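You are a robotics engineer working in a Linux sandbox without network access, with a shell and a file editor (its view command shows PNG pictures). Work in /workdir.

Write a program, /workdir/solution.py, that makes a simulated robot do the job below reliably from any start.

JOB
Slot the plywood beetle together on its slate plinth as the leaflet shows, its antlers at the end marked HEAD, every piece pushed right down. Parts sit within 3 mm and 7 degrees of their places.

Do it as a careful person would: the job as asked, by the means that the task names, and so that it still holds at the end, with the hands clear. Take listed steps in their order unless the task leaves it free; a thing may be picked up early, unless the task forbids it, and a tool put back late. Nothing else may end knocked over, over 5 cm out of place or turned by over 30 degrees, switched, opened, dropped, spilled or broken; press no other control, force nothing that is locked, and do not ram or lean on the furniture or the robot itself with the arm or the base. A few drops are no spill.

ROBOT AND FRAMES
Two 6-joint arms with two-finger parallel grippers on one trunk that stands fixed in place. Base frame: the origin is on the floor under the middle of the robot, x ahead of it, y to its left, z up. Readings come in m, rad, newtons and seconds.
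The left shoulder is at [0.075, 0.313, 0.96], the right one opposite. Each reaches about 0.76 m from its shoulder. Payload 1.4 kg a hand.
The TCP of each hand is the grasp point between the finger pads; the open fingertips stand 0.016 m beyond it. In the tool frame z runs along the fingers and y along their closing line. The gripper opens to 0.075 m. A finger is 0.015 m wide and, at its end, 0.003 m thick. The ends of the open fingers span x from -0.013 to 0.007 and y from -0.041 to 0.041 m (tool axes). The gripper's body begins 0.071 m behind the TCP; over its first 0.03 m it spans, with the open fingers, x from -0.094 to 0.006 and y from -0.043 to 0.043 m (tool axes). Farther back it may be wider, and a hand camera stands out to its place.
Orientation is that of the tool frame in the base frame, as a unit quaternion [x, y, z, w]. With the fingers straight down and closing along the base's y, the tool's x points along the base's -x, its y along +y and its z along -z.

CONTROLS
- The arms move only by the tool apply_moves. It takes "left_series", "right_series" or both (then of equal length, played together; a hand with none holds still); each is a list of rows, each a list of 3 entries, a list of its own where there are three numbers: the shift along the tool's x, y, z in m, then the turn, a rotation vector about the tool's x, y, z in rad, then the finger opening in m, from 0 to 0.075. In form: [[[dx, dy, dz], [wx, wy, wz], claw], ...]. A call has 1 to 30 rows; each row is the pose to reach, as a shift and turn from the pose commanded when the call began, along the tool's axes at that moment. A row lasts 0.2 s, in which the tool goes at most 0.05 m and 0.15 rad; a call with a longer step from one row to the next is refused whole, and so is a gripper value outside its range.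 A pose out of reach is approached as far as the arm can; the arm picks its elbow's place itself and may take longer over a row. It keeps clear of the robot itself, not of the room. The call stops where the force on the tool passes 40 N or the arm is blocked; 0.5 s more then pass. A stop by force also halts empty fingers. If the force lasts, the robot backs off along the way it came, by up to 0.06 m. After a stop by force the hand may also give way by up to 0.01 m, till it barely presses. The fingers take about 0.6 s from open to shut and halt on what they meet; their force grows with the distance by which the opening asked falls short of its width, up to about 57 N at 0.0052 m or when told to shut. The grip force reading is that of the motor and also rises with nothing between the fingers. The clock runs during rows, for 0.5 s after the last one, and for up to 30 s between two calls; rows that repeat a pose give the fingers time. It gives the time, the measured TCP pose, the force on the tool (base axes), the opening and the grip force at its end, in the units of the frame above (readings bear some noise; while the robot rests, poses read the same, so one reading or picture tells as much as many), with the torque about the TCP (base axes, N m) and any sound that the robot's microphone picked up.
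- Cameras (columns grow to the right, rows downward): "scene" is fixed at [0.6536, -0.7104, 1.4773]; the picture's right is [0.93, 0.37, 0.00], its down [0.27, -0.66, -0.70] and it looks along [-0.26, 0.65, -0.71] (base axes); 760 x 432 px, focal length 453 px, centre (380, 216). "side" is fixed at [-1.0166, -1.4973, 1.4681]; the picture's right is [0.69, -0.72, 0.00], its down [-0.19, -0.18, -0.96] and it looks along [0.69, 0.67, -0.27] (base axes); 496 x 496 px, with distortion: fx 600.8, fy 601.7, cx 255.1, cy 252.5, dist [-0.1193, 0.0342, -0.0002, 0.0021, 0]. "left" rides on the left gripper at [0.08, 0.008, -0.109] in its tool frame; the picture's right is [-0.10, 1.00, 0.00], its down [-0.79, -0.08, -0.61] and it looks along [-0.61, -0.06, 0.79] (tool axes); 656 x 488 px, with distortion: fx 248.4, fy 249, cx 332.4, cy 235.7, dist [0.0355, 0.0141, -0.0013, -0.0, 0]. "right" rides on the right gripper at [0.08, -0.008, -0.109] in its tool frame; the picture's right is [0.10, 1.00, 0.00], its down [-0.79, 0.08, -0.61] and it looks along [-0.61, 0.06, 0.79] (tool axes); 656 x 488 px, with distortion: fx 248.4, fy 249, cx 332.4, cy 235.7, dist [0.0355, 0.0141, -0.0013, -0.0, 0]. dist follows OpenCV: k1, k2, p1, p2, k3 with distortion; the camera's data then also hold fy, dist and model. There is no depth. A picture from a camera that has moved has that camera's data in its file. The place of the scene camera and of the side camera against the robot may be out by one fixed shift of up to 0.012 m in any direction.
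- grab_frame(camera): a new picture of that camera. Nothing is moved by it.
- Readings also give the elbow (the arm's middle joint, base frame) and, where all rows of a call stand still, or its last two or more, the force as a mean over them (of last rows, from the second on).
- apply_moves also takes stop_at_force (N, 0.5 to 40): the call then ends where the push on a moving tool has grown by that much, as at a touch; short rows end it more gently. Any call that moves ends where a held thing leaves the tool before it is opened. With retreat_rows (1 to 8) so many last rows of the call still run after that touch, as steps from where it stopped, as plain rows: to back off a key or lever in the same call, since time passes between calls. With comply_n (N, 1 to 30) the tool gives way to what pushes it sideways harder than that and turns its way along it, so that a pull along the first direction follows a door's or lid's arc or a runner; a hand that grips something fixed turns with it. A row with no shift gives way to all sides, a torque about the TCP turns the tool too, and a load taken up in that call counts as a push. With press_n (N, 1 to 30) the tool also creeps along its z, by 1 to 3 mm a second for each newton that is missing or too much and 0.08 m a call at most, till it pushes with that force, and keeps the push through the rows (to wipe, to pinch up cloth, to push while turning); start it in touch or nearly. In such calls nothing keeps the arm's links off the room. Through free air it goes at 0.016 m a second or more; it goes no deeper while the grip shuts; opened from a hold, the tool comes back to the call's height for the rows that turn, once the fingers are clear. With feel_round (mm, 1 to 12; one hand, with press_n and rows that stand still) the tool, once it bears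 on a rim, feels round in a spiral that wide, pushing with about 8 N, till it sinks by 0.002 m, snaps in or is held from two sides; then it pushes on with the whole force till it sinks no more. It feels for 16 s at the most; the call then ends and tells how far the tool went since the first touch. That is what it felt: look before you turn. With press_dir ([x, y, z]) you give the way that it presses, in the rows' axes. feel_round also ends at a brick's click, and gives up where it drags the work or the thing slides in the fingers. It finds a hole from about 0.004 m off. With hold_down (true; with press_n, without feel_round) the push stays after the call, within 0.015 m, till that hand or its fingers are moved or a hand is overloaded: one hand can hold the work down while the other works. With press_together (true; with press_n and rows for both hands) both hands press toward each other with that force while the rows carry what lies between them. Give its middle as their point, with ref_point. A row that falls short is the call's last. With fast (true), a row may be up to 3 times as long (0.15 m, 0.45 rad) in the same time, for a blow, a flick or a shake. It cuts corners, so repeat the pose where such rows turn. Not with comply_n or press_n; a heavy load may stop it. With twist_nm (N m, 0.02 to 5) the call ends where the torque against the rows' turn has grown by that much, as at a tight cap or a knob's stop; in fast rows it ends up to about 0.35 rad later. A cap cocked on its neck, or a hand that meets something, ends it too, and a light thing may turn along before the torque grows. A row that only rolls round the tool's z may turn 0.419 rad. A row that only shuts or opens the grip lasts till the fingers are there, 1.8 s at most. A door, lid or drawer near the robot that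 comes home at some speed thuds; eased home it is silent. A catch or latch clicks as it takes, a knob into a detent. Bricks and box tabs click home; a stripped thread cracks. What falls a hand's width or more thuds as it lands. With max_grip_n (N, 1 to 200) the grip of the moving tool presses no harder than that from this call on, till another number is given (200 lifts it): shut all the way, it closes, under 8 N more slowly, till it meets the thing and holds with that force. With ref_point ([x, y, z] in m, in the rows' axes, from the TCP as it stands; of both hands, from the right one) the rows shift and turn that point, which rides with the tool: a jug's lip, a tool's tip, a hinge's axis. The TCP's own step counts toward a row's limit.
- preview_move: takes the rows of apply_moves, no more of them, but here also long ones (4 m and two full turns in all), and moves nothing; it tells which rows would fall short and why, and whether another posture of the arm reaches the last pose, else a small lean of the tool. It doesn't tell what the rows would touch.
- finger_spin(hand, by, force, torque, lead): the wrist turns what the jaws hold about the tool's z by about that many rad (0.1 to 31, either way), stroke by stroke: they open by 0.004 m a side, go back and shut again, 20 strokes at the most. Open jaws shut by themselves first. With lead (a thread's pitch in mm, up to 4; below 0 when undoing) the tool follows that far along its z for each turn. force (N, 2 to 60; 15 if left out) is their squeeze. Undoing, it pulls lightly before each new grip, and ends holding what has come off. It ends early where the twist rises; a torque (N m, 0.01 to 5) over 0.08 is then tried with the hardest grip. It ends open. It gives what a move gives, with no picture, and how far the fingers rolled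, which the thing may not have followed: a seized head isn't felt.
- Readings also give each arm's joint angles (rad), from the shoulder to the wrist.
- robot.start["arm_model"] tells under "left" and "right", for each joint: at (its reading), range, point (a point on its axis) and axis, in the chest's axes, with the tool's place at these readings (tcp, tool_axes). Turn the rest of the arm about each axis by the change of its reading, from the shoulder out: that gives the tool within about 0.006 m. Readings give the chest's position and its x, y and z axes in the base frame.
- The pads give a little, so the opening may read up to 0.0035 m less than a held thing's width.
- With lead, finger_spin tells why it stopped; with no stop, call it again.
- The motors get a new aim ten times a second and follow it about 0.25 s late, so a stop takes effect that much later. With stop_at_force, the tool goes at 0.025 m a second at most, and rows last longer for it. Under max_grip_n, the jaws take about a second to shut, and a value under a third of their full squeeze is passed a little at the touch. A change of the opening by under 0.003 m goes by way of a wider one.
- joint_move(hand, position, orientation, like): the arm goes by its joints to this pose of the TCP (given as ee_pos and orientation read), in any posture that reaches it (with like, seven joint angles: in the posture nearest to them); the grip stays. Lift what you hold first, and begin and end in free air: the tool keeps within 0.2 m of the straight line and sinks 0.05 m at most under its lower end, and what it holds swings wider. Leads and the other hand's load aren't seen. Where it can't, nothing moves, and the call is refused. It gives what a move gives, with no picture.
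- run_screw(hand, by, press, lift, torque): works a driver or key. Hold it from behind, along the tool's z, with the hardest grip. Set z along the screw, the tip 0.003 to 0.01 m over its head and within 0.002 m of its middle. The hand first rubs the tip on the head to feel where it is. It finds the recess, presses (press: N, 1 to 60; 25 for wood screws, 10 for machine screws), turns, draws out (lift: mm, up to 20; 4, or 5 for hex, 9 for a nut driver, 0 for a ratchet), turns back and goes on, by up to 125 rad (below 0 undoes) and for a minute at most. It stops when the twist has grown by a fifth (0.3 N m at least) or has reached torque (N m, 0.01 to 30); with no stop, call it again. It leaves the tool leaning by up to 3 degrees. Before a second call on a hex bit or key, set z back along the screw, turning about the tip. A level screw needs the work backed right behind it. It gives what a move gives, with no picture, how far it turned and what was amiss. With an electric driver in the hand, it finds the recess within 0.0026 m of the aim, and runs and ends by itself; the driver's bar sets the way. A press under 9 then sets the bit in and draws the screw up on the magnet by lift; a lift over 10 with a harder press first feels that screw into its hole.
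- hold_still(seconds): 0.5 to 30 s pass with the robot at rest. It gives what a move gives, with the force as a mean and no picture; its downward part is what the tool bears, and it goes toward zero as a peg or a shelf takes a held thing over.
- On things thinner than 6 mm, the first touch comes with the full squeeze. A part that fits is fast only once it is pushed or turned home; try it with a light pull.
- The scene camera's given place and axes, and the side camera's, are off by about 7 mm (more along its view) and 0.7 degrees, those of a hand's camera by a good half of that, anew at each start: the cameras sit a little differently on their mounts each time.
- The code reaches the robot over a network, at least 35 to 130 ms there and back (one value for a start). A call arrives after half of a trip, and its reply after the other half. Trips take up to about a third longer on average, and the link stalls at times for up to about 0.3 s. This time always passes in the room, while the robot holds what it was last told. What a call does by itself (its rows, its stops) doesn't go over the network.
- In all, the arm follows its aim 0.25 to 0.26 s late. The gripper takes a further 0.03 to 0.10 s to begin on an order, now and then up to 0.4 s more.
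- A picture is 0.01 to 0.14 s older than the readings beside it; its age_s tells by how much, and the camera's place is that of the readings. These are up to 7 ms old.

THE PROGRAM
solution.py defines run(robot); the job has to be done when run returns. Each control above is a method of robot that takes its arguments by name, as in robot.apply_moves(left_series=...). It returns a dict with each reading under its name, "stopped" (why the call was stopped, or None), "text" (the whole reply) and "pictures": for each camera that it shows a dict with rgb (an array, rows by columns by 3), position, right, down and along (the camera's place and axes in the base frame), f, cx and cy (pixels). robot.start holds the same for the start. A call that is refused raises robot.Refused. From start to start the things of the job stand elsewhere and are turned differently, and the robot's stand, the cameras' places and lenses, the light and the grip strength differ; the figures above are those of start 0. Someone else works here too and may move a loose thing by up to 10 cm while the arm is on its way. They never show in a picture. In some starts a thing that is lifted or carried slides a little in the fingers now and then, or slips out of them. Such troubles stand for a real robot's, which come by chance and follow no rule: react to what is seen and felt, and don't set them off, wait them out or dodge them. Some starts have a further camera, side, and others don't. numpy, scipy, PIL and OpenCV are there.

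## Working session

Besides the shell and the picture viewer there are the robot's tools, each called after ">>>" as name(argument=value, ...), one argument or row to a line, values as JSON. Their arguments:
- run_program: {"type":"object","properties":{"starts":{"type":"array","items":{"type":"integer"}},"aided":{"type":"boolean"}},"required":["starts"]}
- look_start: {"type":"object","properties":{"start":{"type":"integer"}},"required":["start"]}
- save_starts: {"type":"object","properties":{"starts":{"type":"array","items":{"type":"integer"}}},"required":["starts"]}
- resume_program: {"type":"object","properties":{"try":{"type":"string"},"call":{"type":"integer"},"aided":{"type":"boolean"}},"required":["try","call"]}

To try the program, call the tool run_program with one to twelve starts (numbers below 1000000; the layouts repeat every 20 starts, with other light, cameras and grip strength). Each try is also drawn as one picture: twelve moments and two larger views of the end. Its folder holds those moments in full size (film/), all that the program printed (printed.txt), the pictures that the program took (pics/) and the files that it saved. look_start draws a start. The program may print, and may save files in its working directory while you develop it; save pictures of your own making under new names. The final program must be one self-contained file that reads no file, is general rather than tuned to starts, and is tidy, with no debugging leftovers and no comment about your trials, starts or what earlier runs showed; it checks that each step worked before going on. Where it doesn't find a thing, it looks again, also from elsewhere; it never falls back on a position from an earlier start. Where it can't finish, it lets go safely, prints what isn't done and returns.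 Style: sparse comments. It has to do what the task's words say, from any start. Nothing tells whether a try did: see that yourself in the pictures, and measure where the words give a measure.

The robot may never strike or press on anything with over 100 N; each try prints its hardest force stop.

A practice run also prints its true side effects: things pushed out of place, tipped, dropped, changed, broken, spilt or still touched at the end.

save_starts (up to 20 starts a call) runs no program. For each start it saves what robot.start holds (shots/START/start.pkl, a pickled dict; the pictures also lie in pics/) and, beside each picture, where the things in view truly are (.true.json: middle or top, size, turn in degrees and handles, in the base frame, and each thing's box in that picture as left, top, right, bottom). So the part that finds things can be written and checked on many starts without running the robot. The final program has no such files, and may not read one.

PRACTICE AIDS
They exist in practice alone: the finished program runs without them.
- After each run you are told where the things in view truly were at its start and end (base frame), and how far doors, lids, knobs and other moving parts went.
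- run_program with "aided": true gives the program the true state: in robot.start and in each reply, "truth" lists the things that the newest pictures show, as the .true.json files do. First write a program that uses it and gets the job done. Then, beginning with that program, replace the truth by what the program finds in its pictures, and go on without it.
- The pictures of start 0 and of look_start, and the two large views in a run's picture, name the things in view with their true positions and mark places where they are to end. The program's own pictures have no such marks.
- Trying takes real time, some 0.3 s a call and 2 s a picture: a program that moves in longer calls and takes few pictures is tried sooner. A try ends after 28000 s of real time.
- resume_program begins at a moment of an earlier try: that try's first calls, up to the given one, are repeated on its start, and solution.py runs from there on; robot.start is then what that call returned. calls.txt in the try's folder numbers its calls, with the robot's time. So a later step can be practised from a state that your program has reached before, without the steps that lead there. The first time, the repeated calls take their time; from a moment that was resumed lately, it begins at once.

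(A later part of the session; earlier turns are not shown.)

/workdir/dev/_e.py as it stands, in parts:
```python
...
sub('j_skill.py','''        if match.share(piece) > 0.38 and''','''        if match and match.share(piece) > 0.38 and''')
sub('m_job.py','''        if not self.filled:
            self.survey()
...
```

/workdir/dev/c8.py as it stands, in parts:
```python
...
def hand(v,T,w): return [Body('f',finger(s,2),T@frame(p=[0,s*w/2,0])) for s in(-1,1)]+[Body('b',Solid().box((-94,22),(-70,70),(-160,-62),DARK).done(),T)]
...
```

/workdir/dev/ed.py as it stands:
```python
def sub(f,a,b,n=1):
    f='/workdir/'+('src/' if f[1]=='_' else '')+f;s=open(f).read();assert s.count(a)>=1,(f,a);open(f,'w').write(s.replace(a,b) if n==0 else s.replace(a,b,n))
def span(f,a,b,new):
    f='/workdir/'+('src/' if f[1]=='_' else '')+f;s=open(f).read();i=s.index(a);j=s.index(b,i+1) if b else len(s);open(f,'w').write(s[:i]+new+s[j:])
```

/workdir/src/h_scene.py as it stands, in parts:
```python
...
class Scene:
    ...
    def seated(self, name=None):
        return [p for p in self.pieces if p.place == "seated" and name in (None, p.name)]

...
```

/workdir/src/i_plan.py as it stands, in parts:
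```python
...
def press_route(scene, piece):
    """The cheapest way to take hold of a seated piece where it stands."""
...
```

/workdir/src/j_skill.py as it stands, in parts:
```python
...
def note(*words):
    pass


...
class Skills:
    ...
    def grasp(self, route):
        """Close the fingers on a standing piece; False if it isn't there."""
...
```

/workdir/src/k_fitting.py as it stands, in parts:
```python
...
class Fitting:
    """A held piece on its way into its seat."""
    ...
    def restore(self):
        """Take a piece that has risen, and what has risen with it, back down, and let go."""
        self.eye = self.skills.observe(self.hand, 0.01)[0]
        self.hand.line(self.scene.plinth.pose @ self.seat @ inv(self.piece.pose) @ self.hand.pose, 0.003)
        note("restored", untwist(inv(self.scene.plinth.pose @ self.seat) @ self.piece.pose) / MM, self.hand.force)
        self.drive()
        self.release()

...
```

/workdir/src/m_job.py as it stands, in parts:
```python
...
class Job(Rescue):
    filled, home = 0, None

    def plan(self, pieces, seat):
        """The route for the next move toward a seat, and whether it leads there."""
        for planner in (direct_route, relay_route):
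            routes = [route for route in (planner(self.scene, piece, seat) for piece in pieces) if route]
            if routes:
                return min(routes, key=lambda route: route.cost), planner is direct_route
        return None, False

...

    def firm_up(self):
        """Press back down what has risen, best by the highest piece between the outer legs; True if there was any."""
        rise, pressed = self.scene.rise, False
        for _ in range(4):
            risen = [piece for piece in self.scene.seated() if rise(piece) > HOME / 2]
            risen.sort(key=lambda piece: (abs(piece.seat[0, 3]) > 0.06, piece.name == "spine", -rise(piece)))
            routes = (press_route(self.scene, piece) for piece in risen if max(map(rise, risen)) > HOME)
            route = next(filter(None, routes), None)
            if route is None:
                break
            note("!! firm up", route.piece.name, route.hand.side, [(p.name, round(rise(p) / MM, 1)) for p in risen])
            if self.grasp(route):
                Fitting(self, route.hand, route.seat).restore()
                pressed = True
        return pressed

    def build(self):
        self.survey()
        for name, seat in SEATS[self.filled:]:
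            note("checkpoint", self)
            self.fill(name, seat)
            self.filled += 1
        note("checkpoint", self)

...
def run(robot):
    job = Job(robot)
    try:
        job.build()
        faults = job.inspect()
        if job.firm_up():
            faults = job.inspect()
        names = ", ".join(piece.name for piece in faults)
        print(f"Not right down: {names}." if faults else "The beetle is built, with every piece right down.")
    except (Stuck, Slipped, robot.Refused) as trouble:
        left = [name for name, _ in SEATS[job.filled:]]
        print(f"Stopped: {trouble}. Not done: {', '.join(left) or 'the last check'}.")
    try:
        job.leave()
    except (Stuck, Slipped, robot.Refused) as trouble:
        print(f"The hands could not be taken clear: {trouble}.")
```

```bash
cd /workdir; cat src/h_scene.py src/j_skill.py
```

```text
IN_GROOVE = spread((0.7, 0.3, 0.1), (0.8, 0.1, 0.2))
ANYWHERE = spread((40, 40, 0), (0, 0, 6))


class Piece(Node):
    def __init__(self, rack, name, x, y):
        self.kind, self.place, self.seat, self.pinch = KINDS[name], "rack", None, None
        local = frame(turn(-Z * np.pi / 2), np.array([x, y, BOARD_TOP]) * MM)
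        super().__init__(rack.belief, rack, local, IN_GROOVE, self.kind.solid, name)


class Slab(Node):
    """A board that lies on the bench; marks are its rectangles with their inner and outer colour."""

    def __init__(self, bench, name, solid, size, top, marks):
        super().__init__(bench.belief, bench, np.eye(4), ANYWHERE, solid, name)
        self.size, self.top, self.marks, self.found = size, top, marks, False


class Scene:
    def __init__(self, robot):
        self.belief = Belief()
        self.hands = [Hand(robot, self.belief, side) for side in ("left", "right")]
        self.hands[0].other, self.hands[1].other = self.hands[::-1]
        self.bench = Node(self.belief, self.belief.room, frame(p=BENCH_HEIGHT * Z), spread((0, 0, 10), 0),
                          Solid().box((0, 1200), (-1000, 1000), (-30, 0), BENCH).done())
        rig = slice(0, self.belief.used)
        self.untaught = rig, np.sqrt(np.diag(self.belief.P)[rig]), self.belief.x[rig].copy()
        self.plinth = Slab(self.bench, "plinth", plinth_solid(), PLINTH_SIZE, PLINTH_TOP,
                           [([(0, 0, *PLINTH_SIZE)], SLATE, BENCH), (HOLES, HOLE, SLATE)])
        self.racks = [Slab(self.bench, "rack", rack_solid(size, grooves), size, BOARD_TOP, [([(0, 0, *size)], BOARD, BENCH)])
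                      for size, grooves in RACKS]
        self.pieces = [Piece(rack, *groove[:3]) for rack, (_, grooves) in zip(self.racks, RACKS) for groove in grooves]
        self.slabs = self.racks + [self.plinth]

    def on(self, slab):
        return [slab] + [p for p in self.pieces if slab in (p.parent, p.parent.parent)]

    def seated(self, name=None):
        return [p for p in self.pieces if p.place == "seated" and name in (None, p.name)]

    def rise(self, piece):
        """How far a seated piece stands above its seat; the spine counts where it crosses the legs."""
        points = np.outer(LEG_STATIONS, X) * MM * (piece.name == "spine")
        return carry(inv(self.plinth.pose @ piece.seat) @ piece.pose, points)[:, 2].max()

    def things(self):
        return [b for slab in self.slabs if slab.found for b in self.on(slab)] + \
               [p for p in self.pieces if p.place in ("held", "loose", "fallen")]

    def bodies(self, things):
        return things + [b for hand in self.hands for b in hand.masks + [hand.palm]] + [self.bench]

    def ground(self, points):
        """The height of the bench or of the slab under these points."""
        tops = [slab.top * (np.abs(carry(inv(slab.pose), points)[..., :2]) < np.array(slab.size) * MM / 2).all(-1)
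                for slab in self.slabs]
        return self.bench.pose[2, 3] + np.max(tops, 0) * MM

    def grounded(self, poses):
        poses = np.array(poses)
        poses[..., 2, 3] = self.ground(poses[..., :3, 3])
        return poses

    def forget(self):
        """Give up what the pictures have told about the arms and the slabs."""
        self.belief.reset(*self.untaught)
        for hand in self.hands:
            hand.bearings = False
        for slab in self.slabs:
            slab.found = False

    def picture(self, hand):
        hand.call("hold_still", seconds=0.5)
        return View(hand.robot.grab_frame(camera=hand.side)["pictures"][hand.side])

    def best_match(self, view, hand, wanted, starts, blur=10.0, bodies=None):
        bodies = bodies or self.bodies(list(dict.fromkeys(self.things() + wanted)))
        matches = [self.belief.match(view, hand.camera, bodies, wanted, start, blur) for start in starts]
        return max(matches, key=lambda match: match.score)

    def fit_fingers(self, view, hand):
        """Find where the camera truly sits on the hand."""
        starts = [self.belief.x.copy() for _ in range(5)]
        for start, depth in zip(starts, np.linspace(-1.6, 1.6, 5)):
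            start[hand.camera.at.start + 2] += depth * hand.camera.sd[2]
        match = self.best_match(view, hand, hand.fingers, starts, bodies=hand.fingers + [hand.palm])
        if match.share(*hand.fingers) > 0.4:
            self.belief.accept(match)

    def outlines(self, view, hand, slab, count=3):
        """Rough poses of a slab, by matching its marks in the picture laid flat on the bench."""
        cell, coarse, margin = 0.002, 3, 32
        xs, ys = np.arange(0.1, 0.88, cell), np.arange(-0.6, 0.6, cell)
        grid = np.stack(np.broadcast_arrays(xs[:, None], ys, self.bench.pose[2, 3] + slab.top * MM), -1)
        view.pose = hand.camera.pose
        local = carry(inv(view.pose), grid)
        local[..., 2] = local[..., 2].clip(NEAR)
        uv = view.project(local)
        covered = view.render([b for h in self.hands for b in h.masks + [h.palm]])[0] > 0
        covered = cv2.remap(cv2.dilate(covered.astype(np.uint8), np.ones((7, 7))), uv.astype(np.float32), None, 0)
        valid = view.inside(uv, 4) & (covered == 0)
        tone = cv2.GaussianBlur(tone_of(255 * view.sample(uv) ** (1 / GAMMA)), (0, 0), 0.8)
        slope = np.array(np.gradient(tone, axis=(0, 1)))
        size = np.sqrt((slope ** 2).sum((0, 3))) + 1e-6
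        sides = 24
        yaws = np.arange(90) * 4 * DEG
        votes = np.zeros((len(yaws), len(xs[::coarse]), len(ys[::coarse])), np.float32)
        for rectangles, inner, outer in slab.marks:
            want = tone_of(np.array(inner, float)) - tone_of(np.array(outer, float))
            strength = np.linalg.norm(want)
            gx, gy = slope @ (want / strength)
            maps = []
            for angle in np.arange(sides) * 2 * np.pi / sides:
                along = -(gx * np.cos(angle) + gy * np.sin(angle))
                vote = (along / size).clip(0) ** 3 * (along / (0.12 * strength)).clip(0, 1)
                vote = cv2.blur(cv2.dilate(np.where(valid, vote, 0.25).astype(np.float32), np.ones((5, 5))), (3, 3))
                maps.append(np.pad(vote[::coarse, ::coarse], margin))
            points = np.vstack([rim_points(*r) for r in rectangles])
            for vote, yaw in zip(votes, yaws):
                shifts = np.round(points[:, :2] @ turn(Z * yaw)[:2, :2].T / (cell * coarse)).astype(int) + margin
                facing = np.round((points[:, 2] + yaw) * sides / (2 * np.pi)).astype(int) % sides
                for (i, j), k in zip(shifts, facing):
                    vote += maps[k][i:i + vote.shape[0], j:j + vote.shape[1]] / (len(points) * len(slab.marks))
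        found = []
        for _ in range(count):
            k, i, j = np.unravel_index(votes.argmax(), votes.shape)
            place = [xs[i * coarse], ys[j * coarse], self.bench.pose[2, 3]]
            found += [(votes[n, i, j], frame(turn(Z * yaws[n]), place)) for n in (k, k - len(yaws) // 2)]
            votes[np.abs(np.sin(yaws - yaws[k])) < 0.3, max(i - 5, 0):i + 6, max(j - 5, 0):j + 6] = 0
        return found

    def aligned(self, view, hand, slab, steps, origin=None):
        """The best match of a slab and its pieces, starting with the slab moved by one of these steps."""
        starts = [self.belief.supposing(hand.camera, slab, step, origin) for step in steps]
        return self.best_match(view, hand, self.on(slab), starts, 8.0)

    def locate(self, view, hand, slab):
        """The best of the rough poses of a slab, tried with the full model; None if it does not hold."""
        group, trials, rack = self.on(slab), [], slab in self.racks
        for vote, pose in self.outlines(view, hand, slab) + [(0.5, slab.pose)] * slab.found:
            if vote < 0.42:
                continue
            if not slab.found:
                slab.put(self.bench, inv(self.bench.pose) @ pose, ANYWHERE)
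            match = self.aligned(view, hand, slab, [untwist(inv(slab.pose) @ pose)])
            if rack and match.score > 0 and match.share(*group) < 0.5:
                # The grooves repeat, so a poor match may be one groove off.
                steps = [spread((x, 0, 0), 0) for x in range(-70, 71, 14)]
                match = max(match, self.aligned(view, hand, slab, steps, match.x), key=lambda m: m.score)
            trials.append((match.score + (0 if rack else 150 * (vote - 0.5)), match, slab, slab.local))
        best = max(trials, key=lambda trial: trial[0], default=None)
        return best if best and best[0] > 50 and best[1].share(*group) > (0.46 if rack else 0.33) else None

    def search(self, view, hand):
        """Find the slabs in a picture whose camera may still be far off. The racks tell most, so they come first."""
        seen = []
        for slabs in (self.racks, self.racks, [self.plinth]):
            wanted = [slab for slab in slabs if slab not in seen and (hand.bearings or slab in self.racks)]
            trials = [trial for trial in (self.locate(view, hand, slab) for slab in wanted) if trial]
            if trials:
                _, match, slab, slab.local = max(trials, key=lambda trial: trial[0])
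                slab.found = hand.bearings = True
                self.belief.accept(match)
                seen.append(slab)
        return seen

    def extent(self):
        """Two corners of the part of the bench that the racks span."""
        corners = np.vstack([carry(rack.pose, rack.solid.corners) for rack in self.racks])
        return corners.min(0), corners.max(0)


def tone_of(colour):
    tone = np.log(colour + 12)
    return tone - 0.4 * tone.mean(-1, keepdims=True)


def rim_points(x, y, length, width):
    """Points round a rectangle, in m, each with the direction of its outward normal."""
    points = []
    for k, (out, span) in enumerate([(length, width), (width, length)] * 2):
        n = max(round(span / 14), 1)
        for along in (np.arange(n) + 0.5) / n - 0.5:
            p = complex(x, y) + complex(out / 2, along * span) * 1j ** k
            points.append((p.real * MM, p.imag * MM, k * np.pi / 2))
    return np.array(points)
# How far a seated piece may stand off its seat within its play.
SLACK = {"leg arch": spread((0.5, 0.4, 0.4), (1.5, 0.3, 0.3)), "spine": spread((1, 0.5, 0.7), (0.7, 0.5, 0.3)),
         "name plate": spread((0.4, 0.4, 0.4), (2, 0.3, 0.4)), "wing case": spread((0.6, 0.5, 0.5), (1.5, 0.5, 0.8))}
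RIB_SLACK = spread((0.3, 0.4, 0.4), (1.2, 0.7, 1.5))
STANDING = spread((1.5, 1.5, 0.3), (0.3, 0.2, 1.5))
RESTLESS = spread((0.5, 0.5, 0.3), (0.05, 0.05, 0.1))
# Places of the left hand for looking over the bench: x, y, z, and its pitch and yaw in degrees.
SURVEY = [(0.38, 0.2, 1.04, 13, 0), (0.45, 0.24, 1.02, 22, 25), (0.42, 0.16, 1.0, 10, -60),
          (0.34, 0.1, 1.0, 10, -20), (0.4, 0.36, 1.0, 8, -30), (0.48, 0.1, 0.98, 15, -35)]


def note(*words):
    pass


def strays(piece):
    """How far and where a piece may have gone that is not seen at its place."""
    if piece.place == "held":
        steps = [(s, s, z, 0, 0, 0) for s, z in ((0, -1.6), (0, -3.2), (0, -5.2), (0, -7.4), (-4, -2), (4, -2), (-9, -3), (9, -3), (0, 2))]
        return 3 * piece.pinch.slide, steps * piece.pinch.slide
    if piece.place == "seated" and piece.name == "spine":
        tips = [frame(p=x * MM * X) @ spin(1, np.sign(x) * angle * DEG) @ frame(p=-x * MM * X)
                for x in LEG_STATIONS[::2] for angle in (2.5, 5, 8)]
        return spread((2, 0.5, 6), (2, 3, 0.5)), [untwist(pose) - piece.off for pose in tips + [np.eye(4)]], 15
    if piece.place == "seated":
        return spread((1, 1, 6), 2), [spread((0, 0, z), 0) for z in (0, 3, 6, 10, 15, 20)]
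    if piece.place == "fallen":
        return spread(6, 8), [spread((x, 0, z), 0) for x in (0, -7, 7) for z in (0, -7, 7)]
    across = (0, -6, 6) if piece.place == "loose" else (0,)
    return (spread((15, max(across), 0), (3, 0, max(across))),
            [spread((x, y, 0), 0) for x in (0, -7, 7, -15, 15, -25, 25) for y in across])


def missing(match, piece):
    return match.count(piece) > 25 and match.share(piece) < 0.2


def misfit(match, things):
    return match.count(*things) > 300 and match.share(*things) < 0.4


class Skills:
    def __init__(self, robot):
        self.scene = Scene(robot)
        self.belief, self.hands = self.scene.belief, self.scene.hands

    def look(self, hand, *doubts):
        view = self.scene.picture(hand)
        note("before look", self, hand, view)
        match = self.fit(hand, view, doubts)
        note("look", self, hand, view, match)
        return match

    def fit(self, hand, view, doubts=()):
        """Take a picture into the belief; the plinth, held pieces and those in doubt are sought wider if need be."""
        scene, things, plinth = self.scene, self.scene.things(), self.scene.plinth
        for slab in scene.slabs:
            slab.loosen(RESTLESS)
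        match = scene.best_match(view, hand, things, [None])
        if match.share(*things) < 0.45:
            again = scene.best_match(view, hand, things, [self.belief.draw(1.5) for _ in range(4)])
            match = max(match, again, key=lambda m: m.score)
        if match.count(plinth) > 120 and match.share(plinth) < 0.25:
            steps = [untwist(inv(plinth.pose) @ pose) for _, pose in scene.outlines(view, hand, plinth)]
            steps = [step for step in steps if np.linalg.norm(step[:3]) < 0.13 and abs(step[5]) < 0.6]
            match = self.refit(hand, view, match, plinth, ANYWHERE, [np.zeros(6)] + steps, 30)
        for piece in dict.fromkeys(scene.seated("spine") + [h.piece for h in self.hands if h.piece] + list(doubts)):
            if match.count(piece) > 25 and match.share(piece) < 0.4:
                match = self.refit(hand, view, match, piece, *strays(piece))
        if match.share(*things) > 0.35:
            self.belief.accept(match)
        return match

    def refit(self, hand, view, match, body, sd, steps, gain=4):
        """Try whether the picture fits clearly better with one body shifted."""
        kept, starts = self.belief.P.copy(), np.tile(match.x, (len(steps), 1))
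        starts[:, body.at] += steps
        body.loosen(sd)
        again = self.scene.best_match(view, hand, self.scene.things(), starts, 5.0)
        self.belief.P = kept
        note("refit", body.name, "%.1f %.2f" % (again.score - match.score, again.share(body)), (again.x - match.x)[body.at] / MM)
        return again if again.score > match.score + gain and again.share(body) > 0.25 else match

    def survey(self):
        """Find the slabs and the arms' errors; begin anew while the pictures contradict one another."""
        for places in (SURVEY[:3], SURVEY[3:], SURVEY[::2], SURVEY[1::2]):
            if not all([self.sight(hand, *place) for place in places for hand in self.hands]):
                self.scene.forget()
            elif all(slab.found for slab in self.scene.slabs):
                return
        raise Stuck("the plinth or a rack is not to be seen")

    def sight(self, hand, x, y, z, pitch, yaw):
        """Look over the bench from one place; False if the picture does not fit what is then believed."""
        scene = self.scene
        R = turn(Z * hand.outward * yaw * DEG) @ turn(-Y * pitch * DEG) @ DOWN
        q = hand.chain.solve(frame(R, (x, hand.outward * y, z)))
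        if hand.gap(hand.arc(hand.q, q), hand.other).min() < 0.05:
            hand.other.swing(hand.other.chain.solve(frame(DOWN, (0.28, -0.45 * hand.outward, 0.99))))
        hand.swing(q, opening=WIDE)
        view = scene.picture(hand)
        scene.fit_fingers(view, hand)
        scene.search(view, hand)
        things = scene.things()
        match = scene.best_match(view, hand, things, [None]) if hand.bearings else None
        note("survey", hand.side, [slab.found for slab in scene.slabs], match and "%.2f/%d" % (match.share(*things), match.count(*things)))
        return match is None or not misfit(match, things)

    def load_points(self, hand):
        points = gripper_points(hand.piece.pinch.width if hand.piece else hand.opening)
        if hand.piece:
            points = np.vstack([points, carry(inv(hand.pose) @ hand.piece.pose, hand.piece.kind.rim)])
        return points

    def stops(self, hand, pose):
        """Joint angles that lead over everything on the bench to this pose, and the room they leave the other arm."""
        points, room = self.load_points(hand), Obstacles(self.scene)
        ends = lambda margin: [raised(hand, p, points, room.top + margin) for p in (hand.pose, pose)]
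        for margin in (0.045, 0.065, 0.09, 0.12):
            a, b = ends(margin)
            swept = [carry(T, points) for T in hand.tool.pose_for(hand.arc(a, b, 0.5))]
            if all(room.clearance(p) > 0.012 and room.from_pieces(p) > 0.028 for p in swept):
                break
        low = ends(0.02)
        stops = [low[0], a, b, low[1], hand.tool.joints_for(pose)]
        path = np.vstack([hand.arc(u, v) for u, v in zip([hand.q] + stops, stops)])
        return stops, hand.gap(path, hand.other).min()

    def travel(self, hand, pose, **options):
        """Go over everything to a pose, with the other hand out of the way."""
        hand.drift = (hand.drift / 2).clip(-DRIFT_KEPT, DRIFT_KEPT)
        for attempt in range(3):
            if attempt or self.stops(hand, pose)[1] < 0.04 + 0.04 * bool(hand.piece):
                self.park(hand.other)
            if hand.swing(*self.stops(hand, pose)[0], **options):
                return
            note("!! held up", untwist(inv(pose) @ hand.pose) / MM)
        raise Stuck(f"the {hand.side} arm is held up on its way")

    def park(self, hand):
        """Draw a hand back to its own side, after the other one if that is in its way."""
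        poses = {h: frame(DOWN, (0.25, 0.44 * h.outward, 0.97)) for h in self.hands}
        own, others = (self.stops(h, poses[h])[1] for h in (hand, hand.other))
        for h in [hand.other] * int(own < min(others, 0.03) and not hand.other.piece) + [hand, hand]:
            if np.linalg.norm(h.pose[:3, 3] - poses[h][:3, 3]) > 0.04:
                h.swing(*self.stops(h, poses[h])[0])

    def watch(self, hand, piece, drop=0.0):
        """Bring a free hand to where its camera sees the piece."""
        room, body = Obstacles(self.scene, [piece]), gripper_points(WIDE)
        top = room.top if piece.place == "held" else Obstacles(self.scene).top
        busy = hand.other.nearby([lifted(hand.other.pose, z) for z in (0.015, -drop)])
        for q, cost in zip(*lookouts(hand, hand.other, room, piece.kind, piece.pose, drop)):
            points = carry(hand.tool.pose_for(q), body)
            if hand.gap(q, hand.other, busy).min() > 0.05 and points[:, 2].min() > top + 0.025 and room.clearance(points) > 0.025:
                if np.array_equal(q, hand.q):
                    return True
                stops, gap = self.stops(hand, hand.tool.pose_for(q))
                if gap > 0.035:
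                    note("watch", "%.1f" % cost, q)
                    return hand.swing(*stops, rest=2, opening=WIDE)
        return False

    def grasp(self, route):
        """Close the fingers on a standing piece; False if it isn't there."""
        piece, hand, pinch = route.piece, route.hand, pinch_of(route.piece, route.grasp)
        grasp = lambda: piece.pose @ leaned(route.grasp, route.lean)
        away = way_out(hand, grasp(), piece.kind, piece.pose, pinch.wide, Obstacles(self.scene, [piece], 0))
        above = 0.03 * Z if away is None else (away - grasp())[:3, 3]
        self.travel(hand, shifted(grasp(), above), opening=pinch.wide)
        if not self.close_on(hand, piece, pinch, grasp, above):
            return False
        piece.off[3] += tipping(route.lean)
        self.belief.refresh()
        self.take_up(hand, piece, route.grasp, pinch)
        return True

    def close_on(self, hand, piece, pinch, grasp, above):
        """Go in from above a grasp and shut the fingers; if they do not hold the piece, they go back."""
        out = lambda part: shifted(grasp(), part * above)
        if missing(self.look(hand, piece), piece):
            return False
        gate, narrow = 0.005 / np.linalg.norm(above), pinch.wide - pinch.width < 0.01
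        gate, tolerance = (1 - 1.2 * gate, 0.001) if narrow else (gate if pinch.width == FLAT.width else 2.4 * gate, 0.0025)
        for attempt in range(3):
            self.line_up(hand, out, gate, tolerance)
            miss = np.abs(self.creep(hand, out, gate)).max()
            if miss < 0.003:
                break
        if miss < 0.0045:
            hand.grip(0, 6)
        note("width", hand.width, pinch.width)
        if miss < 0.0045 and abs(hand.width - pinch.width) < 0.004 + 0.05 * pinch.width:
            return True
        hand.grip(pinch.wide)
        hand.line(out(1), 0.008)
        return False

    def land(self, hand, start, goal):
        hand.approach(start, goal)
        miss = (hand.pose - goal)[:3, 3]
        note("grasp miss", miss / MM, hand.drift / MM)
        hand.learn(miss - 0.6 * miss.clip(-0.002, 0.002))
        return miss

    def line_up(self, hand, out, gate, tolerance):
        """Stop short of the grasp until the fingers stand right before it."""
        for attempt in range(5):
            aimed = hand.drift
            miss = self.land(hand, out(gate + 0.5), out(gate))
            if np.abs(miss @ hand.pose[:3, 1]) < tolerance and (np.abs(miss) < (0.003, 0.003, 0.0045)).all():
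                break
            if attempt == 1 and tolerance < 0.002:
                self.look(hand)
        hand.drift = aimed

    def creep(self, hand, out, part):
        """Go the last millimetres by the readings; returns the miss."""
        way = (out(1) - out(0))[:3, 3]
        for _ in range(3):
            left = (hand.pose - out(0))[:3, 3] @ way / (way @ way)
            if left * np.linalg.norm(way) < 0.0013:
                break
            part -= 0.9 * left
            hand.go_on(out(part))
        note("in", (hand.pose - out(0))[:3, 3] / MM, hand.force)
        return (hand.pose - out(0))[:3, 3]

    def pick(self, route):
        if not self.grasp(route):
            return False
        route.hand.line(lifted(route.hand.pose, LIFT + 0.003), 0.006)
        return True

    def take_up(self, hand, piece, grasp, pinch):
        """From now on the piece rides with the hand, squarely between the pads."""
        held, pads = inv(hand.pose) @ piece.pose, frame(p=Z * TIP / 2)
        held = pads @ frame(turn(np.cross(held[:3, :3] @ grasp[:3, 1], Y))) @ inv(pads) @ held
        held[1, 3] -= (held @ grasp @ pads)[1, 3]
        piece.place, piece.pinch, hand.piece = "held", pinch, piece
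        piece.put(hand.tool, held, piece.pinch.fixed)

    def observe(self, hand, drop):
        """Look at a held piece from both hands; returns the hand that sees it best, and what was seen."""
        hand.piece.loosen(hand.piece.pinch.slide)
        eye = hand.other if self.watch(hand.other, hand.piece, drop) else hand
        return eye, [self.look(viewer) for viewer in dict.fromkeys([eye, hand])]

    def let_go(self, hand, place, parent, local, sd):
        piece, room = hand.piece, Obstacles(self.scene, pad=0)
        hand.grip(piece.pinch.narrow, 3)
        piece.place, hand.piece = place, None
        piece.put(parent, local, sd)
        away = way_out(hand, hand.pose, piece.kind, piece.pose, hand.opening, room)
        hand.line(lifted(hand.pose, 0.03) if away is None else away, 0.008, rest=1)

    def set_down(self, hand, spot):
        """Stand the held piece on level ground."""
        piece = hand.piece
        floor = lambda: self.scene.ground(spot[:3, 3])
        goal = lambda z: lifted(spot, z + floor() - spot[2, 3]) @ inv(piece.pose) @ hand.pose
        self.travel(hand, goal(0.035))
        self.observe(hand, 0.035)
        self.line_up(hand, lambda part: goal(0.03 * part), 0.45, 0.002)
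        for depth in (0.003, 0.006, 0.009):
            hand.go_on(goal(-depth))
            note("set down", untwist(inv(spot) @ piece.pose) / MM, hand.force)
            if piece.pose[2, 3] < floor() + 0.001:
                break
        hand.ease()
        bench = self.scene.bench
        self.let_go(hand, "loose", bench, inv(bench.pose) @ self.scene.grounded(upright(piece.pose)), STANDING)
        self.look(hand.other, piece)

    def jostle(self):
        for piece in self.scene.seated():
            self.belief.fade(piece.at, 0.7, SLACK.get(piece.name, RIB_SLACK))
        self.belief.refresh()
```

```bash
cd /workdir; cat src/a_base.py src/e_kit.py; grep -n "def press_route" -A22 src/i_plan.py; dev/lg 035_start407 200 | sed -n 1,60p
```

```text
from collections import defaultdict, namedtuple
from copy import copy
from functools import cache
from itertools import islice

import cv2
import numpy as np
from scipy.linalg import block_diag
from scipy.spatial import cKDTree
from scipy.spatial.transform import Rotation

DEG = np.pi / 180
MM = 1e-3
X, Y, Z = np.eye(3)


def turn(vector):
    return cv2.Rodrigues(np.asarray(vector, float))[0]


def rotvec(R):
    return Rotation.from_matrix(R).as_rotvec()


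def frame(R=None, p=(0, 0, 0)):
    T = np.eye(4)
    if R is not None:
        T[:3, :3] = R
    T[:3, 3] = p
    return T


def frames(turns, places):
    T = np.tile(np.eye(4), (len(turns), 1, 1))
    T[:, :3, :3], T[:, :3, 3] = turns.as_matrix(), places
    return T


def inv(T):
    return frame(T[:3, :3].T, -T[:3, :3].T @ T[:3, 3])


def carry(T, points):
    return np.asarray(points) @ T[:3, :3].T + T[:3, 3]


def twist(v):
    return frame(turn(v[3:]), v[:3])


def untwist(T):
    return np.r_[T[:3, 3], rotvec(T[:3, :3])]


def shifted(T, d):
    return frame(T[:3, :3], T[:3, 3] + d)


def lifted(T, height):
    return frame(p=Z * height) @ T


def upright(T):
    return frame(turn(Z * np.arctan2(T[1, 0], T[0, 0])), T[:3, 3])


def adjoint(T):
    A = np.zeros((6, 6))
    A[:3, :3] = A[3:, 3:] = T[:3, :3]
    x, y, z = T[:3, 3]
    A[:3, 3:] = np.array([[0, -z, y], [z, 0, -x], [-y, x, 0]]) @ T[:3, :3]
    return A


def spread(mm, degrees):
    return np.r_[np.broadcast_to(mm, 3) * MM, np.broadcast_to(degrees, 3) * DEG]
# The kit, in mm. A piece's frame: x along it, y through the sheet, z up from its lower edge.
SLOT, CHAMFER, HALF = 3.3, 1.6, 3
BENCH_HEIGHT = 0.74
FIELD = 40
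PLINTH_TOP, HOLE_DEPTH, BOARD_TOP = 12, 10.3, 6
RAIL, RAILS = 10.3, 19.4  # their height, and the width of a pair
LEG_STATIONS = (-70, -14, 70)
BENCH, BURNT, BIRCH, GRIPPER = (165, 170, 160), (95, 62, 40), (225, 195, 140), (55, 50, 48)
SLATE, HOLE, BOARD = (128, 125, 130), (15, 15, 18), (190, 150, 95)


def slot(x, mouth, floor):
    lip = mouth + np.sign(floor - mouth) * CHAMFER
    half = [(SLOT, floor), (SLOT, lip), (SLOT + CHAMFER, mouth)]
    return [(x - u, z) for u, z in half[::-1]] + [(x + u, z) for u, z in half]


def mirrored(half):
    return half + [(-x, z) for x, z in half[::-1] if x]


def dome(a, b, notch=()):
    arc = [(a * np.cos(t), 8 + b * np.sin(t)) for t in np.arange(8) * np.pi / 16]
    if notch:
        arc = [p for p in arc if p[0] > notch[0][0] + 1] + notch + [p for p in arc if p[0] < notch[-1][0] - 1]
    return mirrored(slot(0, 0, 12)[3:] + [(a - 3, 0)] + arc + [(0, 8 + b)])


def spine_outline():
    mouths = (44, 46, 52, 55, 62, 64, 62, 55, 46)
    below = [p for x in LEG_STATIONS for p in slot(x, 0, 10)]
    above = [p for i, mouth in enumerate(mouths) for p in slot(28 * i - 112, mouth, 34)]
    return [(-108, 0)] + below + [(104, 0), (126, 22), (124, 40)] + above[::-1] + [(-126, 36), (-124, 14)]


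class Kind:
    def __init__(self, outline, colour, spots=(), symmetric=True):
        self.outline, self.symmetric = np.array(outline, float), symmetric
        self.height = self.outline[:, 1].max()
        solid = Solid().prism(outline, 1, -HALF, HALF, colour, BURNT)
        ring = np.exp(0.2j * np.pi * np.arange(10))
        for x, z, radius, tint in spots:
            for sign in (-1, 1):
                solid.patch(np.c_[x + radius * ring.real, z + radius * ring.imag], 1, sign * HALF, sign, tint)
        self.solid = solid.done()
        self.length = np.ptp(self.outline[:, 0])
        mask = np.zeros((2 * (70 + 2 * FIELD), 2 * (260 + 2 * FIELD)), np.uint8)
        cv2.fillPoly(mask, [np.round(32 * (self.outline + (130 + FIELD, FIELD))).astype(np.int32)], 1, shift=4)
        self.field = (cv2.distanceTransform(1 - mask, cv2.DIST_L2, 5) - cv2.distanceTransform(mask, cv2.DIST_L2, 5)) / 2
        sides = np.roll(self.outline, -1, 0) - self.outline
        sizes = np.linalg.norm(sides, axis=1)
        counts = (sizes // 4 + 1).astype(int)
        self.edge = np.vstack([a + np.outer(np.arange(n) / n, d) for a, d, n in zip(self.outline, sides, counts)])
        self.rim = np.vstack([np.insert(self.edge, 1, y, 1) for y in (-HALF, HALF)]) * MM
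        chords = np.roll(self.edge, -1, 0) - np.roll(self.edge, 1, 0)
        self.shares = np.linalg.norm(chords, axis=1) / 2
        self.normals = chords[:, ::-1] * (0.5, -0.5) / self.shares[:, None]
        self.normals *= np.sign((self.normals * self.edge).sum(1) @ self.shares)
        self.pitch = np.sqrt((self.field < 0).sum() / 4 / 70)
        grid = np.mgrid[-130:130:self.pitch, self.pitch / 2:70:self.pitch].reshape(2, -1).T
        self.face = grid[self.outside(*grid.T) < 0]
        self.middle = np.insert(self.face.mean(0), 1, 0) * MM

    def outside(self, x, z):
        """Signed distance from the outline, in mm."""
        i = np.clip(2 * (z + FIELD) + 0.5, 0, self.field.shape[0] - 1).astype(int)
        j = np.clip(2 * (x + 130 + FIELD) + 0.5, 0, self.field.shape[1] - 1).astype(int)
        return self.field[i, j]

    def distance(self, points):
        x, y, z = points.T / MM
        a, b = self.outside(x, z), np.abs(y) - HALF
        return (np.hypot(a.clip(0), b.clip(0)) + np.maximum(a, b).clip(None, 0)) * MM


KINDS = {
    "leg arch": Kind(mirrored([(24, 30), (46, 40), (55, 12), (55, 1.6), (56.6, 0), (65.4, 0), (67, 1.6), (67, 12),
                               (54, 57), (22, 50)] + slot(0, 50, 40)[:2:-1]), (62, 44, 32)),
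    "spine": Kind(spine_outline(), BIRCH, symmetric=False),
    "large rib": Kind(dome(52, 48, slot(27, 45.8, 32)[:2:-1] + slot(27, 51.3, 32)[2::-1]), (200, 60, 35)),
    "middle rib": Kind(dome(40, 39), (225, 135, 35)),
    "neck shield": Kind(dome(36, 37), (58, 48, 40)),
    "tail rib": Kind(dome(26, 30), (60, 105, 185)),
    "antlers": Kind(mirrored(slot(0, 0, 12)[3:] + [(16, 0), (20, 16), (33, 28), (37, 46), (29, 62), (17, 69), (26, 52),
                                                   (18, 49), (25, 42), (21, 34), (12, 36)]), BIRCH),
    "head piece": Kind(dome(24, 30), (85, 140, 60), [(x, 24, 5.5, (225, 220, 205)) for x in (-11, 11)]),
    "wing case": Kind(mirrored(slot(0, 0, 12)[3:] + slot(28, 0, 12) + [(48, 0), (47, 22), (36, 38), (16, 46)]),
                      (200, 55, 30), [(x, z, 4.7, (45, 25, 20)) for x, z in mirrored([(29, 23), (9.6, 34), (0, 21)])]),
    "name plate": Kind(mirrored([(33.4, 0), (35, 1.6), (35, 34), (31, 38)]), BIRCH),
}

# Each rack: the size of its board, and per groove the piece, its middle and the length of the rails.
RACKS = [
    ((270, 262), [("leg arch", x, 54, 145) for x in (-110, -40, 30)] + [("spine", 105, -1, 200)]
     + [("name plate", -110, -81, 75)] + [("wing case", x, -81, 90) for x in (-40, 30)]),
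    ((270, 235), [("middle rib", x, -52.5, 80) for x in (-110, -55)] + [("large rib", x, -52.5, 80) for x in (0, 55, 110)]
     + [(name, x, 67.5, 56) for name, x in (("head piece", -85), ("tail rib", -20), ("neck shield", 45), ("antlers", 110))]),
]


def seat(x, y, z, across):
    return frame(turn(Z * np.pi / 2 * across), np.array([x, y, PLINTH_TOP - HOLE_DEPTH + z]) * MM)


# The leaflet's steps: every piece with its seat on the plinth, whose HEAD end is at -x.
STEPS = [
    [("leg arch", seat(x, 0, 0, True)) for x in sorted(LEG_STATIONS, key=abs)],
    [("spine", seat(0, 0, 30, False))],
    [("large rib", seat(x, 0, 52, True)) for x in (0, 28, 56)],
    [("middle rib", seat(x, 0, 52, True)) for x in (-28, 84)],
    [("neck shield", seat(-56, 0, 52, True)), ("tail rib", seat(112, 0, 52, True))],
    [("antlers", seat(-112, 0, 52, True)), ("head piece", seat(-84, 0, 52, True))],
    [("wing case", seat(28, y, 72, False)) for y in (-27, 27)],
    [("name plate", seat(28, -71, 0, False))],
]
SEATS = sum(STEPS, [])
PLINTH_SIZE = (260, 170)
HOLES = [(x, y, 7, 13.2) for x in LEG_STATIONS for y in (-61, 61)] + [(28, -71, 71, 7)]


def centred(x, y, length, width):
    return (x - length / 2, x + length / 2), (y - width / 2, y + width / 2)


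def plinth_solid():
    solid = Solid().box(*centred(0, 0, *PLINTH_SIZE), (0, PLINTH_TOP), SLATE, (95, 92, 97))
    for hole in HOLES:
        solid.patch(rectangle(*centred(*hole)), 2, PLINTH_TOP, 1, HOLE)
    return solid.done()


def rack_solid(size, grooves):
    solid = Solid().box(*centred(0, 0, *size), (0, BOARD_TOP), BOARD, (150, 115, 70))
    for _, x, y, length in grooves:
        for side in (-6.7, 6.7):
            solid.box(*centred(x + side, y, 6, length), (BOARD_TOP, BOARD_TOP + RAIL), (205, 170, 115), (165, 130, 80))
    return solid.done()


# Sections of a finger along the tool's z: its thickness and its extent in x.
FINGER = np.array([(16, 3.1, 5.9, -4.4), (4, 4, 7.4, -15.7), (-16, 5.4, 10, -28.7), (-58, 16.6, 15.4, -54.9),
                   (-70, 16, 17, -69)])


def finger_solid(side, pad=0.0):
    rings = [[(a + pad, 0, z), (a + pad, side * (t + pad), z), (b - pad, side * (t + pad), z), (b - pad, 0, z)]
             for z, t, a, b in FINGER + np.outer(np.arange(len(FINGER)) == 0, (pad, 0, 0, 0))]
    return Solid().loft(rings, GRIPPER).done()
241:def press_route(scene, piece):
242-    """The cheapest way to take hold of a seated piece where it stands."""
243-    room, (poses, base) = Obstacles(scene, [piece], 0), grasps(piece.name)
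244-    costs = np.concatenate([base + seat_costs(hand, piece, piece.pose, poses) for hand in scene.hands])
245-    routes = (Route(costs[k], piece, scene.hands[k // len(poses)], poses[k % len(poses)], 0, piece.seat)
246-              for k in cheapest(costs, 600))
247-    return next((route for route in routes if can_seat(route.hand, piece, route.grasp, piece.pose, room)), None)
248-
249-
250-def awkward(scene):
251-    """Whether some seat is within easy reach of neither hand."""
252-    for name, seat in SEATS:
253-        piece = next(p for p in scene.pieces if p.name == name)
254-        poses, costs = grasps(name)
255-        best = min((costs + seat_costs(hand, piece, scene.plinth.pose @ way, poses)).min()
256-                   for hand in scene.hands for _, way in postures(piece, seat))
257-        if best > AWKWARD:
258-            return True
259-    return False
260-
261-
262-def level(scene, points):
263-    """Whether these points are surely over the bench, and clear of rails and holes."""
1305 ##### 11 call 531 cpu 1
1306 !! firm up neck shield left [('neck shield', np.float64(6.4)), ('middle rib', np.float64(5.5)), ('large rib', np.float64(3.7)), ('large rib', np.float64(2.0)), ('spine', np.float64(7.1))]
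1320 refit spine 313.0 0.64 [-2.1  0.7  7.5 31.7 71.1  4.4]
1320 LOOK 1 l close_on 0.57/1693 plinth 0.21/68
1324 grasp miss [ 0.1  0.2 -0. ] [-0.8  0.2 -0.   0.   0.  -2.9]
1325 in [0.4 0.4 0.4] [-0.4 -1.1  2.1]
1329 width 0.005 0.006
1329 watch 9.5 [ 0.7 -1.5  1.8  0.4  0.4  0.2]
1346 LOOK 2 r observe 0.48/973 held 0.65/31 [  0.6   0.   -0.8   0.3 -11.4  -0.2] plinth 0.02/119 true [11.1 -3.7 -2.4]
1350 LOOK 3 l observe 0.56/1609 held 0.63/84 [  0.2  -0.   -0.4   3.4 -15.8   0.1] leg arch 0.33/105 true [11.2 -3.3 -2.9]
1358 restored [ -2.6  -2.3  11.2 -14.   15.9  -3.4] [-10.    2.1   3.1]
1361 pressed [ -1.4  -1.4 -13.3   8.8  11.5  -2.1] [ 0.1  0.4 10.1]
1369 refit spine 176.8 0.60 [   7.2    0.3    6.2    4.4 -166.1  -15.3]
1369 LOOK 4 r settled 0.49/913 held 0.64/28 [-0.  -0.   0.6  3.2  0.2 -0. ] plinth 0.13/111 true [11.3 -2.8 -3.6]
1369 seen [-0.9  0.3  0.9  2.9 37.1  0.1]
1382 refit spine 193.6 0.61 [ -6.3   0.6   0.7 -14.8 197.7   9.1]
1382 LOOK 5 r stays 0.48/977 plinth 0.15/112 leg arch 0.13/59
1382 seated? neck shield [   0.2   -3.5    0.3 -171.8   -4.8    1.6] 0.68 34
1382 !! firm up neck shield left [('neck shield', np.float64(21.4)), ('middle rib', np.float64(16.8)), ('large rib', np.float64(11.9)), ('large rib', np.float64(7.1)), ('large rib', np.float64(2.3)), 
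1389 LOOK 6 l close_on 0.55/1727 leg arch 0.12/107
1391 grasp miss [-0.3  1.3 -0.5] [-0.4  0.1 -0.   0.   0.  -1.4]
1392 in [-0.4  1.4  0.7] [1.  0.  2.7]
1396 width 0.005 0.006
1400 LOOK 7 r observe 0.49/965 held 0.67/29 [ 0.5  0.  -0.8  0.1  2.1  0.1] plinth 0.13/114 leg arch 0.10/58 true [10.2 -3.6 -3.4]
1404 LOOK 8 l observe 0.55/1596 held 0.64/85 [ 0.2 -0.  -0.8  3.6  2.6  0.3] leg arch 0.12/112 true [10.4 -3.1 -3.6]
1414 restored [ -3.6  -3.4  19.7 -30.5  20.4 -11.8] [-11.5   2.7   6.8]
1418 pressed [  0.7  -8.8  -3.1 -22.5  20.2  -9. ] [ 0.1  1.4 12.6]
1426 refit spine 221.6 0.61 [ -4.3  -0.6   9.1  31.9 -30.3  -2.9]
1426 LOOK 9 r settled 0.53/995 held 0.68/26 [ 0.5 -0.  -0.1  3.3 14.   0. ] leg arch 0.07/70 true [11.6 -2.3 -3.9]
1426 seen [ -0.7  -0.8   0.  -31.7  41.6 -11.8]
1437 LOOK 10 r stays 0.53/986 leg arch 0.07/71
1437 seated? neck shield [  -1.3   -1.9    0.8 -103.4   67.4    1.9] 0.66 31
1437 !! firm up neck shield left [('neck shield', np.float64(22.1)), ('middle rib', np.float64(19.1)), ('large rib', np.float64(16.3)), ('large rib', np.float64(13.6)), ('large rib', np.float64(10.9))
1442 LOOK 11 l close_on 0.55/1665 plinth 0.34/76 leg arch 0.12/91
1444 grasp miss [-0.3  0.4 -0.1] [-0.2  0.1 -0.   0.   0.  -0.7]
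1445 in [-0.5  0.4  0.2] [-1.   1.2  0.6]
1448 width 0.005 0.006
1453 LOOK 12 r observe 0.53/993 held 0.64/30 [ 0.   0.  -0.3 -0.2  7.7  0.2] leg arch 0.08/71 true [11.4 -2.9 -3.7]
1456 LOOK 13 l observe 0.55/1559 held 0.58/78 [-0.6 -0.  -0.1  2.6  9.3  0.5] leg arch 0.07/96 true [11.5 -2.4 -3.8]
1462 restored [  0.3  -6.7  21.8 -32.6  19.2  -1.3] [-10.3   4.5   6.7]
1465 pressed [ -2.7  -5.5  -1.9 -27.9  14.7  -6.8] [ 0.   0.8 11.7]
1474 refit spine 190.5 0.59 [ -6.4   0.1   6.  -24.4  22.1  -4.4]
1474 LOOK 14 r settled 0.52/1006 held 0.66/26 [-0.7 -0.  -0.1  2.5  8.7  0.5] leg arch 0.12/73 true [10.8 -2.6 -3.3]
1474 seen [ -0.4  -1.1   0.  -35.2  21.5  -4. ]
1486 LOOK 15 r stays 0.52/975 leg arch 0.12/70
1486 seated? neck shield [ -1.4  -1.9   0.8 -92.5  72.1  -0.1] 0.63 33
1486 !! firm up neck shield left [('neck shield', np.float64(22.3)), ('middle rib', np.float64(19.4)), ('large rib', np.float64(16.8)), ('large rib', np.float64(14.1)), ('large rib', np.float64(11.6))
1491 LOOK 16 l close_on 0.55/1693 plinth 0.34/75 leg arch 0.07/126
1494 grasp miss [-0.6  0.4 -1.2] [-0.1  0.  -0.   0.   0.  -0.4]
1496 in [-1.1  0.4  0.8] [-0.2  0.3  2.3]
1499 width 0.005 0.006
1504 LOOK 17 r observe 0.54/993 held 0.67/29 [-1.  -0.   0.5 -0.  -2.3  0.3] leg arch 0.13/75 true [12.1 -2.1 -4.1]
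1509 LOOK 18 l observe 0.55/1591 held 0.66/80 [-0.7 -0.   0.4  3.2 -2.8  0.6] leg arch 0.09/127 true [11.7 -2.3 -4. ]
1514 restored [  0.2  -4.9   8.1 -20.4   8.6   2.5] [-10.6   4.8   2.3]
1517 pressed [ -2.3   1.  -16.4 -11.7   1.1   2.4] [ 4.5 -1.1 12. ]
1524 LOOK 19 r settled 0.53/968 held 0.50/27 [-0.7 -0.   0.6  3.1  1.1  0.5] leg arch 0.11/60 true [11.7 -2.7 -3.8]
1524 seen [  0.4  -0.4  -1.8 -20.6  14.8   3. ]
1529 LOOK 20 r stays 0.56/961 leg arch 0.10/58
1529 seated? neck shield [-0.3 -0.1  0.1  5.3 10.6  0.4] 0.60 33
1529 ===== antlers left True cost 4.4 lean 6 tilt -24 [-22.9   0.   41.9] 
```

```bash
cd /workdir; cat > /tmp/e1.py <<'EOF'
import sys
sys.path.insert(0,'dev'); from ed import *
sub('m_job.py','''    filled, home = 0, None
''','''    filled, home, presses = 0, None, 0
''')
span('m_job.py','    def firm_up(self):','    def build(self):','''    def firm_up(self, allowed=6):
        """Press back down what has risen, best by a rib that has legs on both sides; True if there was any."""
        rise, before = self.scene.rise, self.presses
        while self.presses < min(allowed, before + 3):
            risen = [piece for piece in self.scene.seated() if rise(piece) > HOME / 2]
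            risen.sort(key=lambda piece: (piece.name != "large rib", piece.name == "spine", -rise(piece)))
            routes = (press_route(self.scene, piece) for piece in risen if max(map(rise, risen)) > HOME)
            route = next(filter(None, routes), None)
            if route is None:
                break
            note("!! firm up", route.piece.name, route.hand.side, [(p.name, round(rise(p) / MM, 1)) for p in risen])
            self.presses += 1
            if self.grasp(route):
                Fitting(self, route.hand, route.seat).restore()
        return self.presses > before

''')
sub('m_job.py','if job.firm_up():','if job.firm_up(9):')
EOF
cat dev/ed.py; python /tmp/e1.py; sed -n '/def firm_up/,/def build/p' src/m_job.py; awk 'length>125{print FILENAME": "FNR": "length}' src/*.py | while read l; do echo $l; done; python dev/build.py /tmp/sol_test.py; awk 'length>120{print FNR": "$0}' /tmp/sol_test.py
```

```text
def sub(f,a,b,n=1):
    f='/workdir/'+('src/' if f[1]=='_' else '')+f;s=open(f).read();assert s.count(a)>=1,(f,a);open(f,'w').write(s.replace(a,b) if n==0 else s.replace(a,b,n))
def span(f,a,b,new):
    f='/workdir/'+('src/' if f[1]=='_' else '')+f;s=open(f).read();i=s.index(a);j=s.index(b,i+1) if b else len(s);open(f,'w').write(s[:i]+new+s[j:])
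    def firm_up(self, allowed=6):
        """Press back down what has risen, best by a rib that has legs on both sides; True if there was any."""
        rise, before = self.scene.rise, self.presses
        while self.presses < min(allowed, before + 3):
            risen = [piece for piece in self.scene.seated() if rise(piece) > HOME / 2]
            risen.sort(key=lambda piece: (piece.name != "large rib", piece.name == "spine", -rise(piece)))
            routes = (press_route(self.scene, piece) for piece in risen if max(map(rise, risen)) > HOME)
            route = next(filter(None, routes), None)
            if route is None:
                break
            note("!! firm up", route.piece.name, route.hand.side, [(p.name, round(rise(p) / MM, 1)) for p in risen])
            self.presses += 1
            if self.grasp(route):
                Fitting(self, route.hand, route.seat).restore()
        return self.presses > before

    def build(self):
src/g_hand.py: 167: 130
src/g_hand.py: 260: 133
src/i_plan.py: 27: 129
src/i_plan.py: 282: 132
src/i_plan.py: 320: 127
src/j_skill.py: 19: 139
src/j_skill.py: 81: 129
src/j_skill.py: 106: 139
src/j_skill.py: 155: 130
src/l_rescue.py: 98: 132
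src/l_rescue.py: 122: 127
src/l_rescue.py: 157: 127
src/l_rescue.py: 172: 131
src/l_rescue.py: 229: 127
src/l_rescue.py: 281: 192
src/l_rescue.py: 290: 134
src/m_job.py: 30: 131
src/m_job.py: 38: 284
2522 lines; longest 139
394:                              for i, along, kg in masses if i >= j) for j, (T, axis) in enumerate(zip(frames, self.AXES))])
494:     ((270, 235), [("middle rib", x, -52.5, 80) for x in (-110, -55)] + [("large rib", x, -52.5, 80) for x in (0, 55, 110)]
495:      + [(name, x, 67.5, 56) for name, x in (("head piece", -85), ("tail rib", -20), ("neck shield", 45), ("antlers", 110))]),
874:         steps = np.array([(0, 6, 2), (-4, 4, 3), (0, 3, 5), (3, 5, 3), (-5, 0, 3), (0, 0, 6)]) * (0.01, 0.01 * self.outward, 0.01)
967:         return ((np.abs(balls[..., 1]) + radii).max(-1) < SIDE_ROOM) & ((balls[..., 8:, 0] - radii[8:]).min(-1) > STAND_FRONT - 0.02)
972:         n = 8 * max(np.linalg.norm(steps[:, :3], axis=1).max() / STEP, np.linalg.norm(steps[:, 3:], axis=1).max() / TWIST)
1021:         self.racks = [Slab(self.bench, "rack", rack_solid(size, grooves), size, BOARD_TOP, [([(0, 0, *size)], BOARD, BENCH)])
1208:     return Pinch(width, width + room, width + room, spread((1, 1.5, 1.5), (2, 1, 1.2)), spread((0.3, 1.5, 2.5), (1.5, 0.3, 0.3)))
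1409:             routes += [Route(costs[i], piece, hand, poses[i], leans[i], way) for i in np.flatnonzero(np.isfinite(costs))]
1463:         spots += [rack.pose @ frame(turn(Z * np.pi / 2), (x * MM, y, 0)) for x in sorted(lanes) for y in np.arange(-0.1, 0.1, 0.01)]
1501:                        for i in varied(poses, costs, lambda i: can_seat(hand, piece, poses[i], scene.plinth.pose @ way, room))]
1504:     a, b = (np.array([r.cost + seat_costs(r.hand, piece, spots, r.grasp) for r in routes]).T for routes in (first, second))
1579:         steps = [(s, s, z, 0, 0, 0) for s, z in ((0, -1.6), (0, -3.2), (0, -5.2), (0, -7.4), (-4, -2), (4, -2), (-9, -3), (9, -3), (0, 2))]
1710:             if hand.gap(q, hand.other, busy).min() > 0.05 and points[:, 2].min() > top + 0.025 and room.clearance(points) > 0.025:
1738:         gate, tolerance = (1 - 1.2 * gate, 0.001) if narrow else (gate if pinch.width == FLAT.width else 2.4 * gate, 0.0025)
1928:         if (self.carrier == "plinth" or attempt > 1) and not self.gentle and self.height < level + 0.003 and self.work(5):
2134:             steps = rng.normal(size=(kept, 12, 6)) * size * spread(1, min(160 / kind.length, 3)) * (rng.random((kept, 12, 6)) < 0.5)
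2152:     for i, j in sorted(np.argwhere((widths > 9) & (widths < 63) & (slant < 16 * DEG)), key=lambda pair: -slant[tuple(pair)]):
2158:             for middle, y, cost, width in found.values() for z in (Y, -Y) for lean in (0, -20, 20) for depth in (0.004, 0.008)]
2192:             if (kind.distance(carry(poses[i], wide)).min() > play / 5 and kind.distance(carry(poses[i], shut)).min() > -0.002
2193:                     and all(room.clearance(carry(tools[i], wide - back * Z)) > play / 6 for back in (0.0045, 0.015, STAND_OFF))
2208:     routes = [Route(base[i] + RELAY_COST, piece, hand, poses[i], 0, None) for i in varied(poses, base, lambda i: stands(poses[i]))]
2212:                    for i in varied(poses, costs, lambda i: can_seat(hand, piece, poses[i], scene.plinth.pose @ way, room))]
2220:     poses = frames(Rotation.from_quat(rng.normal(size=(n, 4))), rng.uniform((0.3, -0.1, 0.92), (0.45, 0.1, 1.0), (n, 3)))
2265:         spots = [np.array([x, y, 0]) for x in (lo[0] + 0.06, hi[0] - 0.08) for y in np.linspace(lo[1] + 0.06, hi[1] - 0.06, 6)]
2313:             share = sum(m.share(piece) * m.count(piece) for m in matches) / max(sum(m.count(piece) for m in matches), 60)
2334:             route = Route(0, piece, hand, held, 0, None) if stands(held) else self.hand_over(hold._replace(grasp=held), seat)
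2405:         """Take up one of these pieces, a stray one first; returns its route, if it is held, and whether that leads to the seat."""
```

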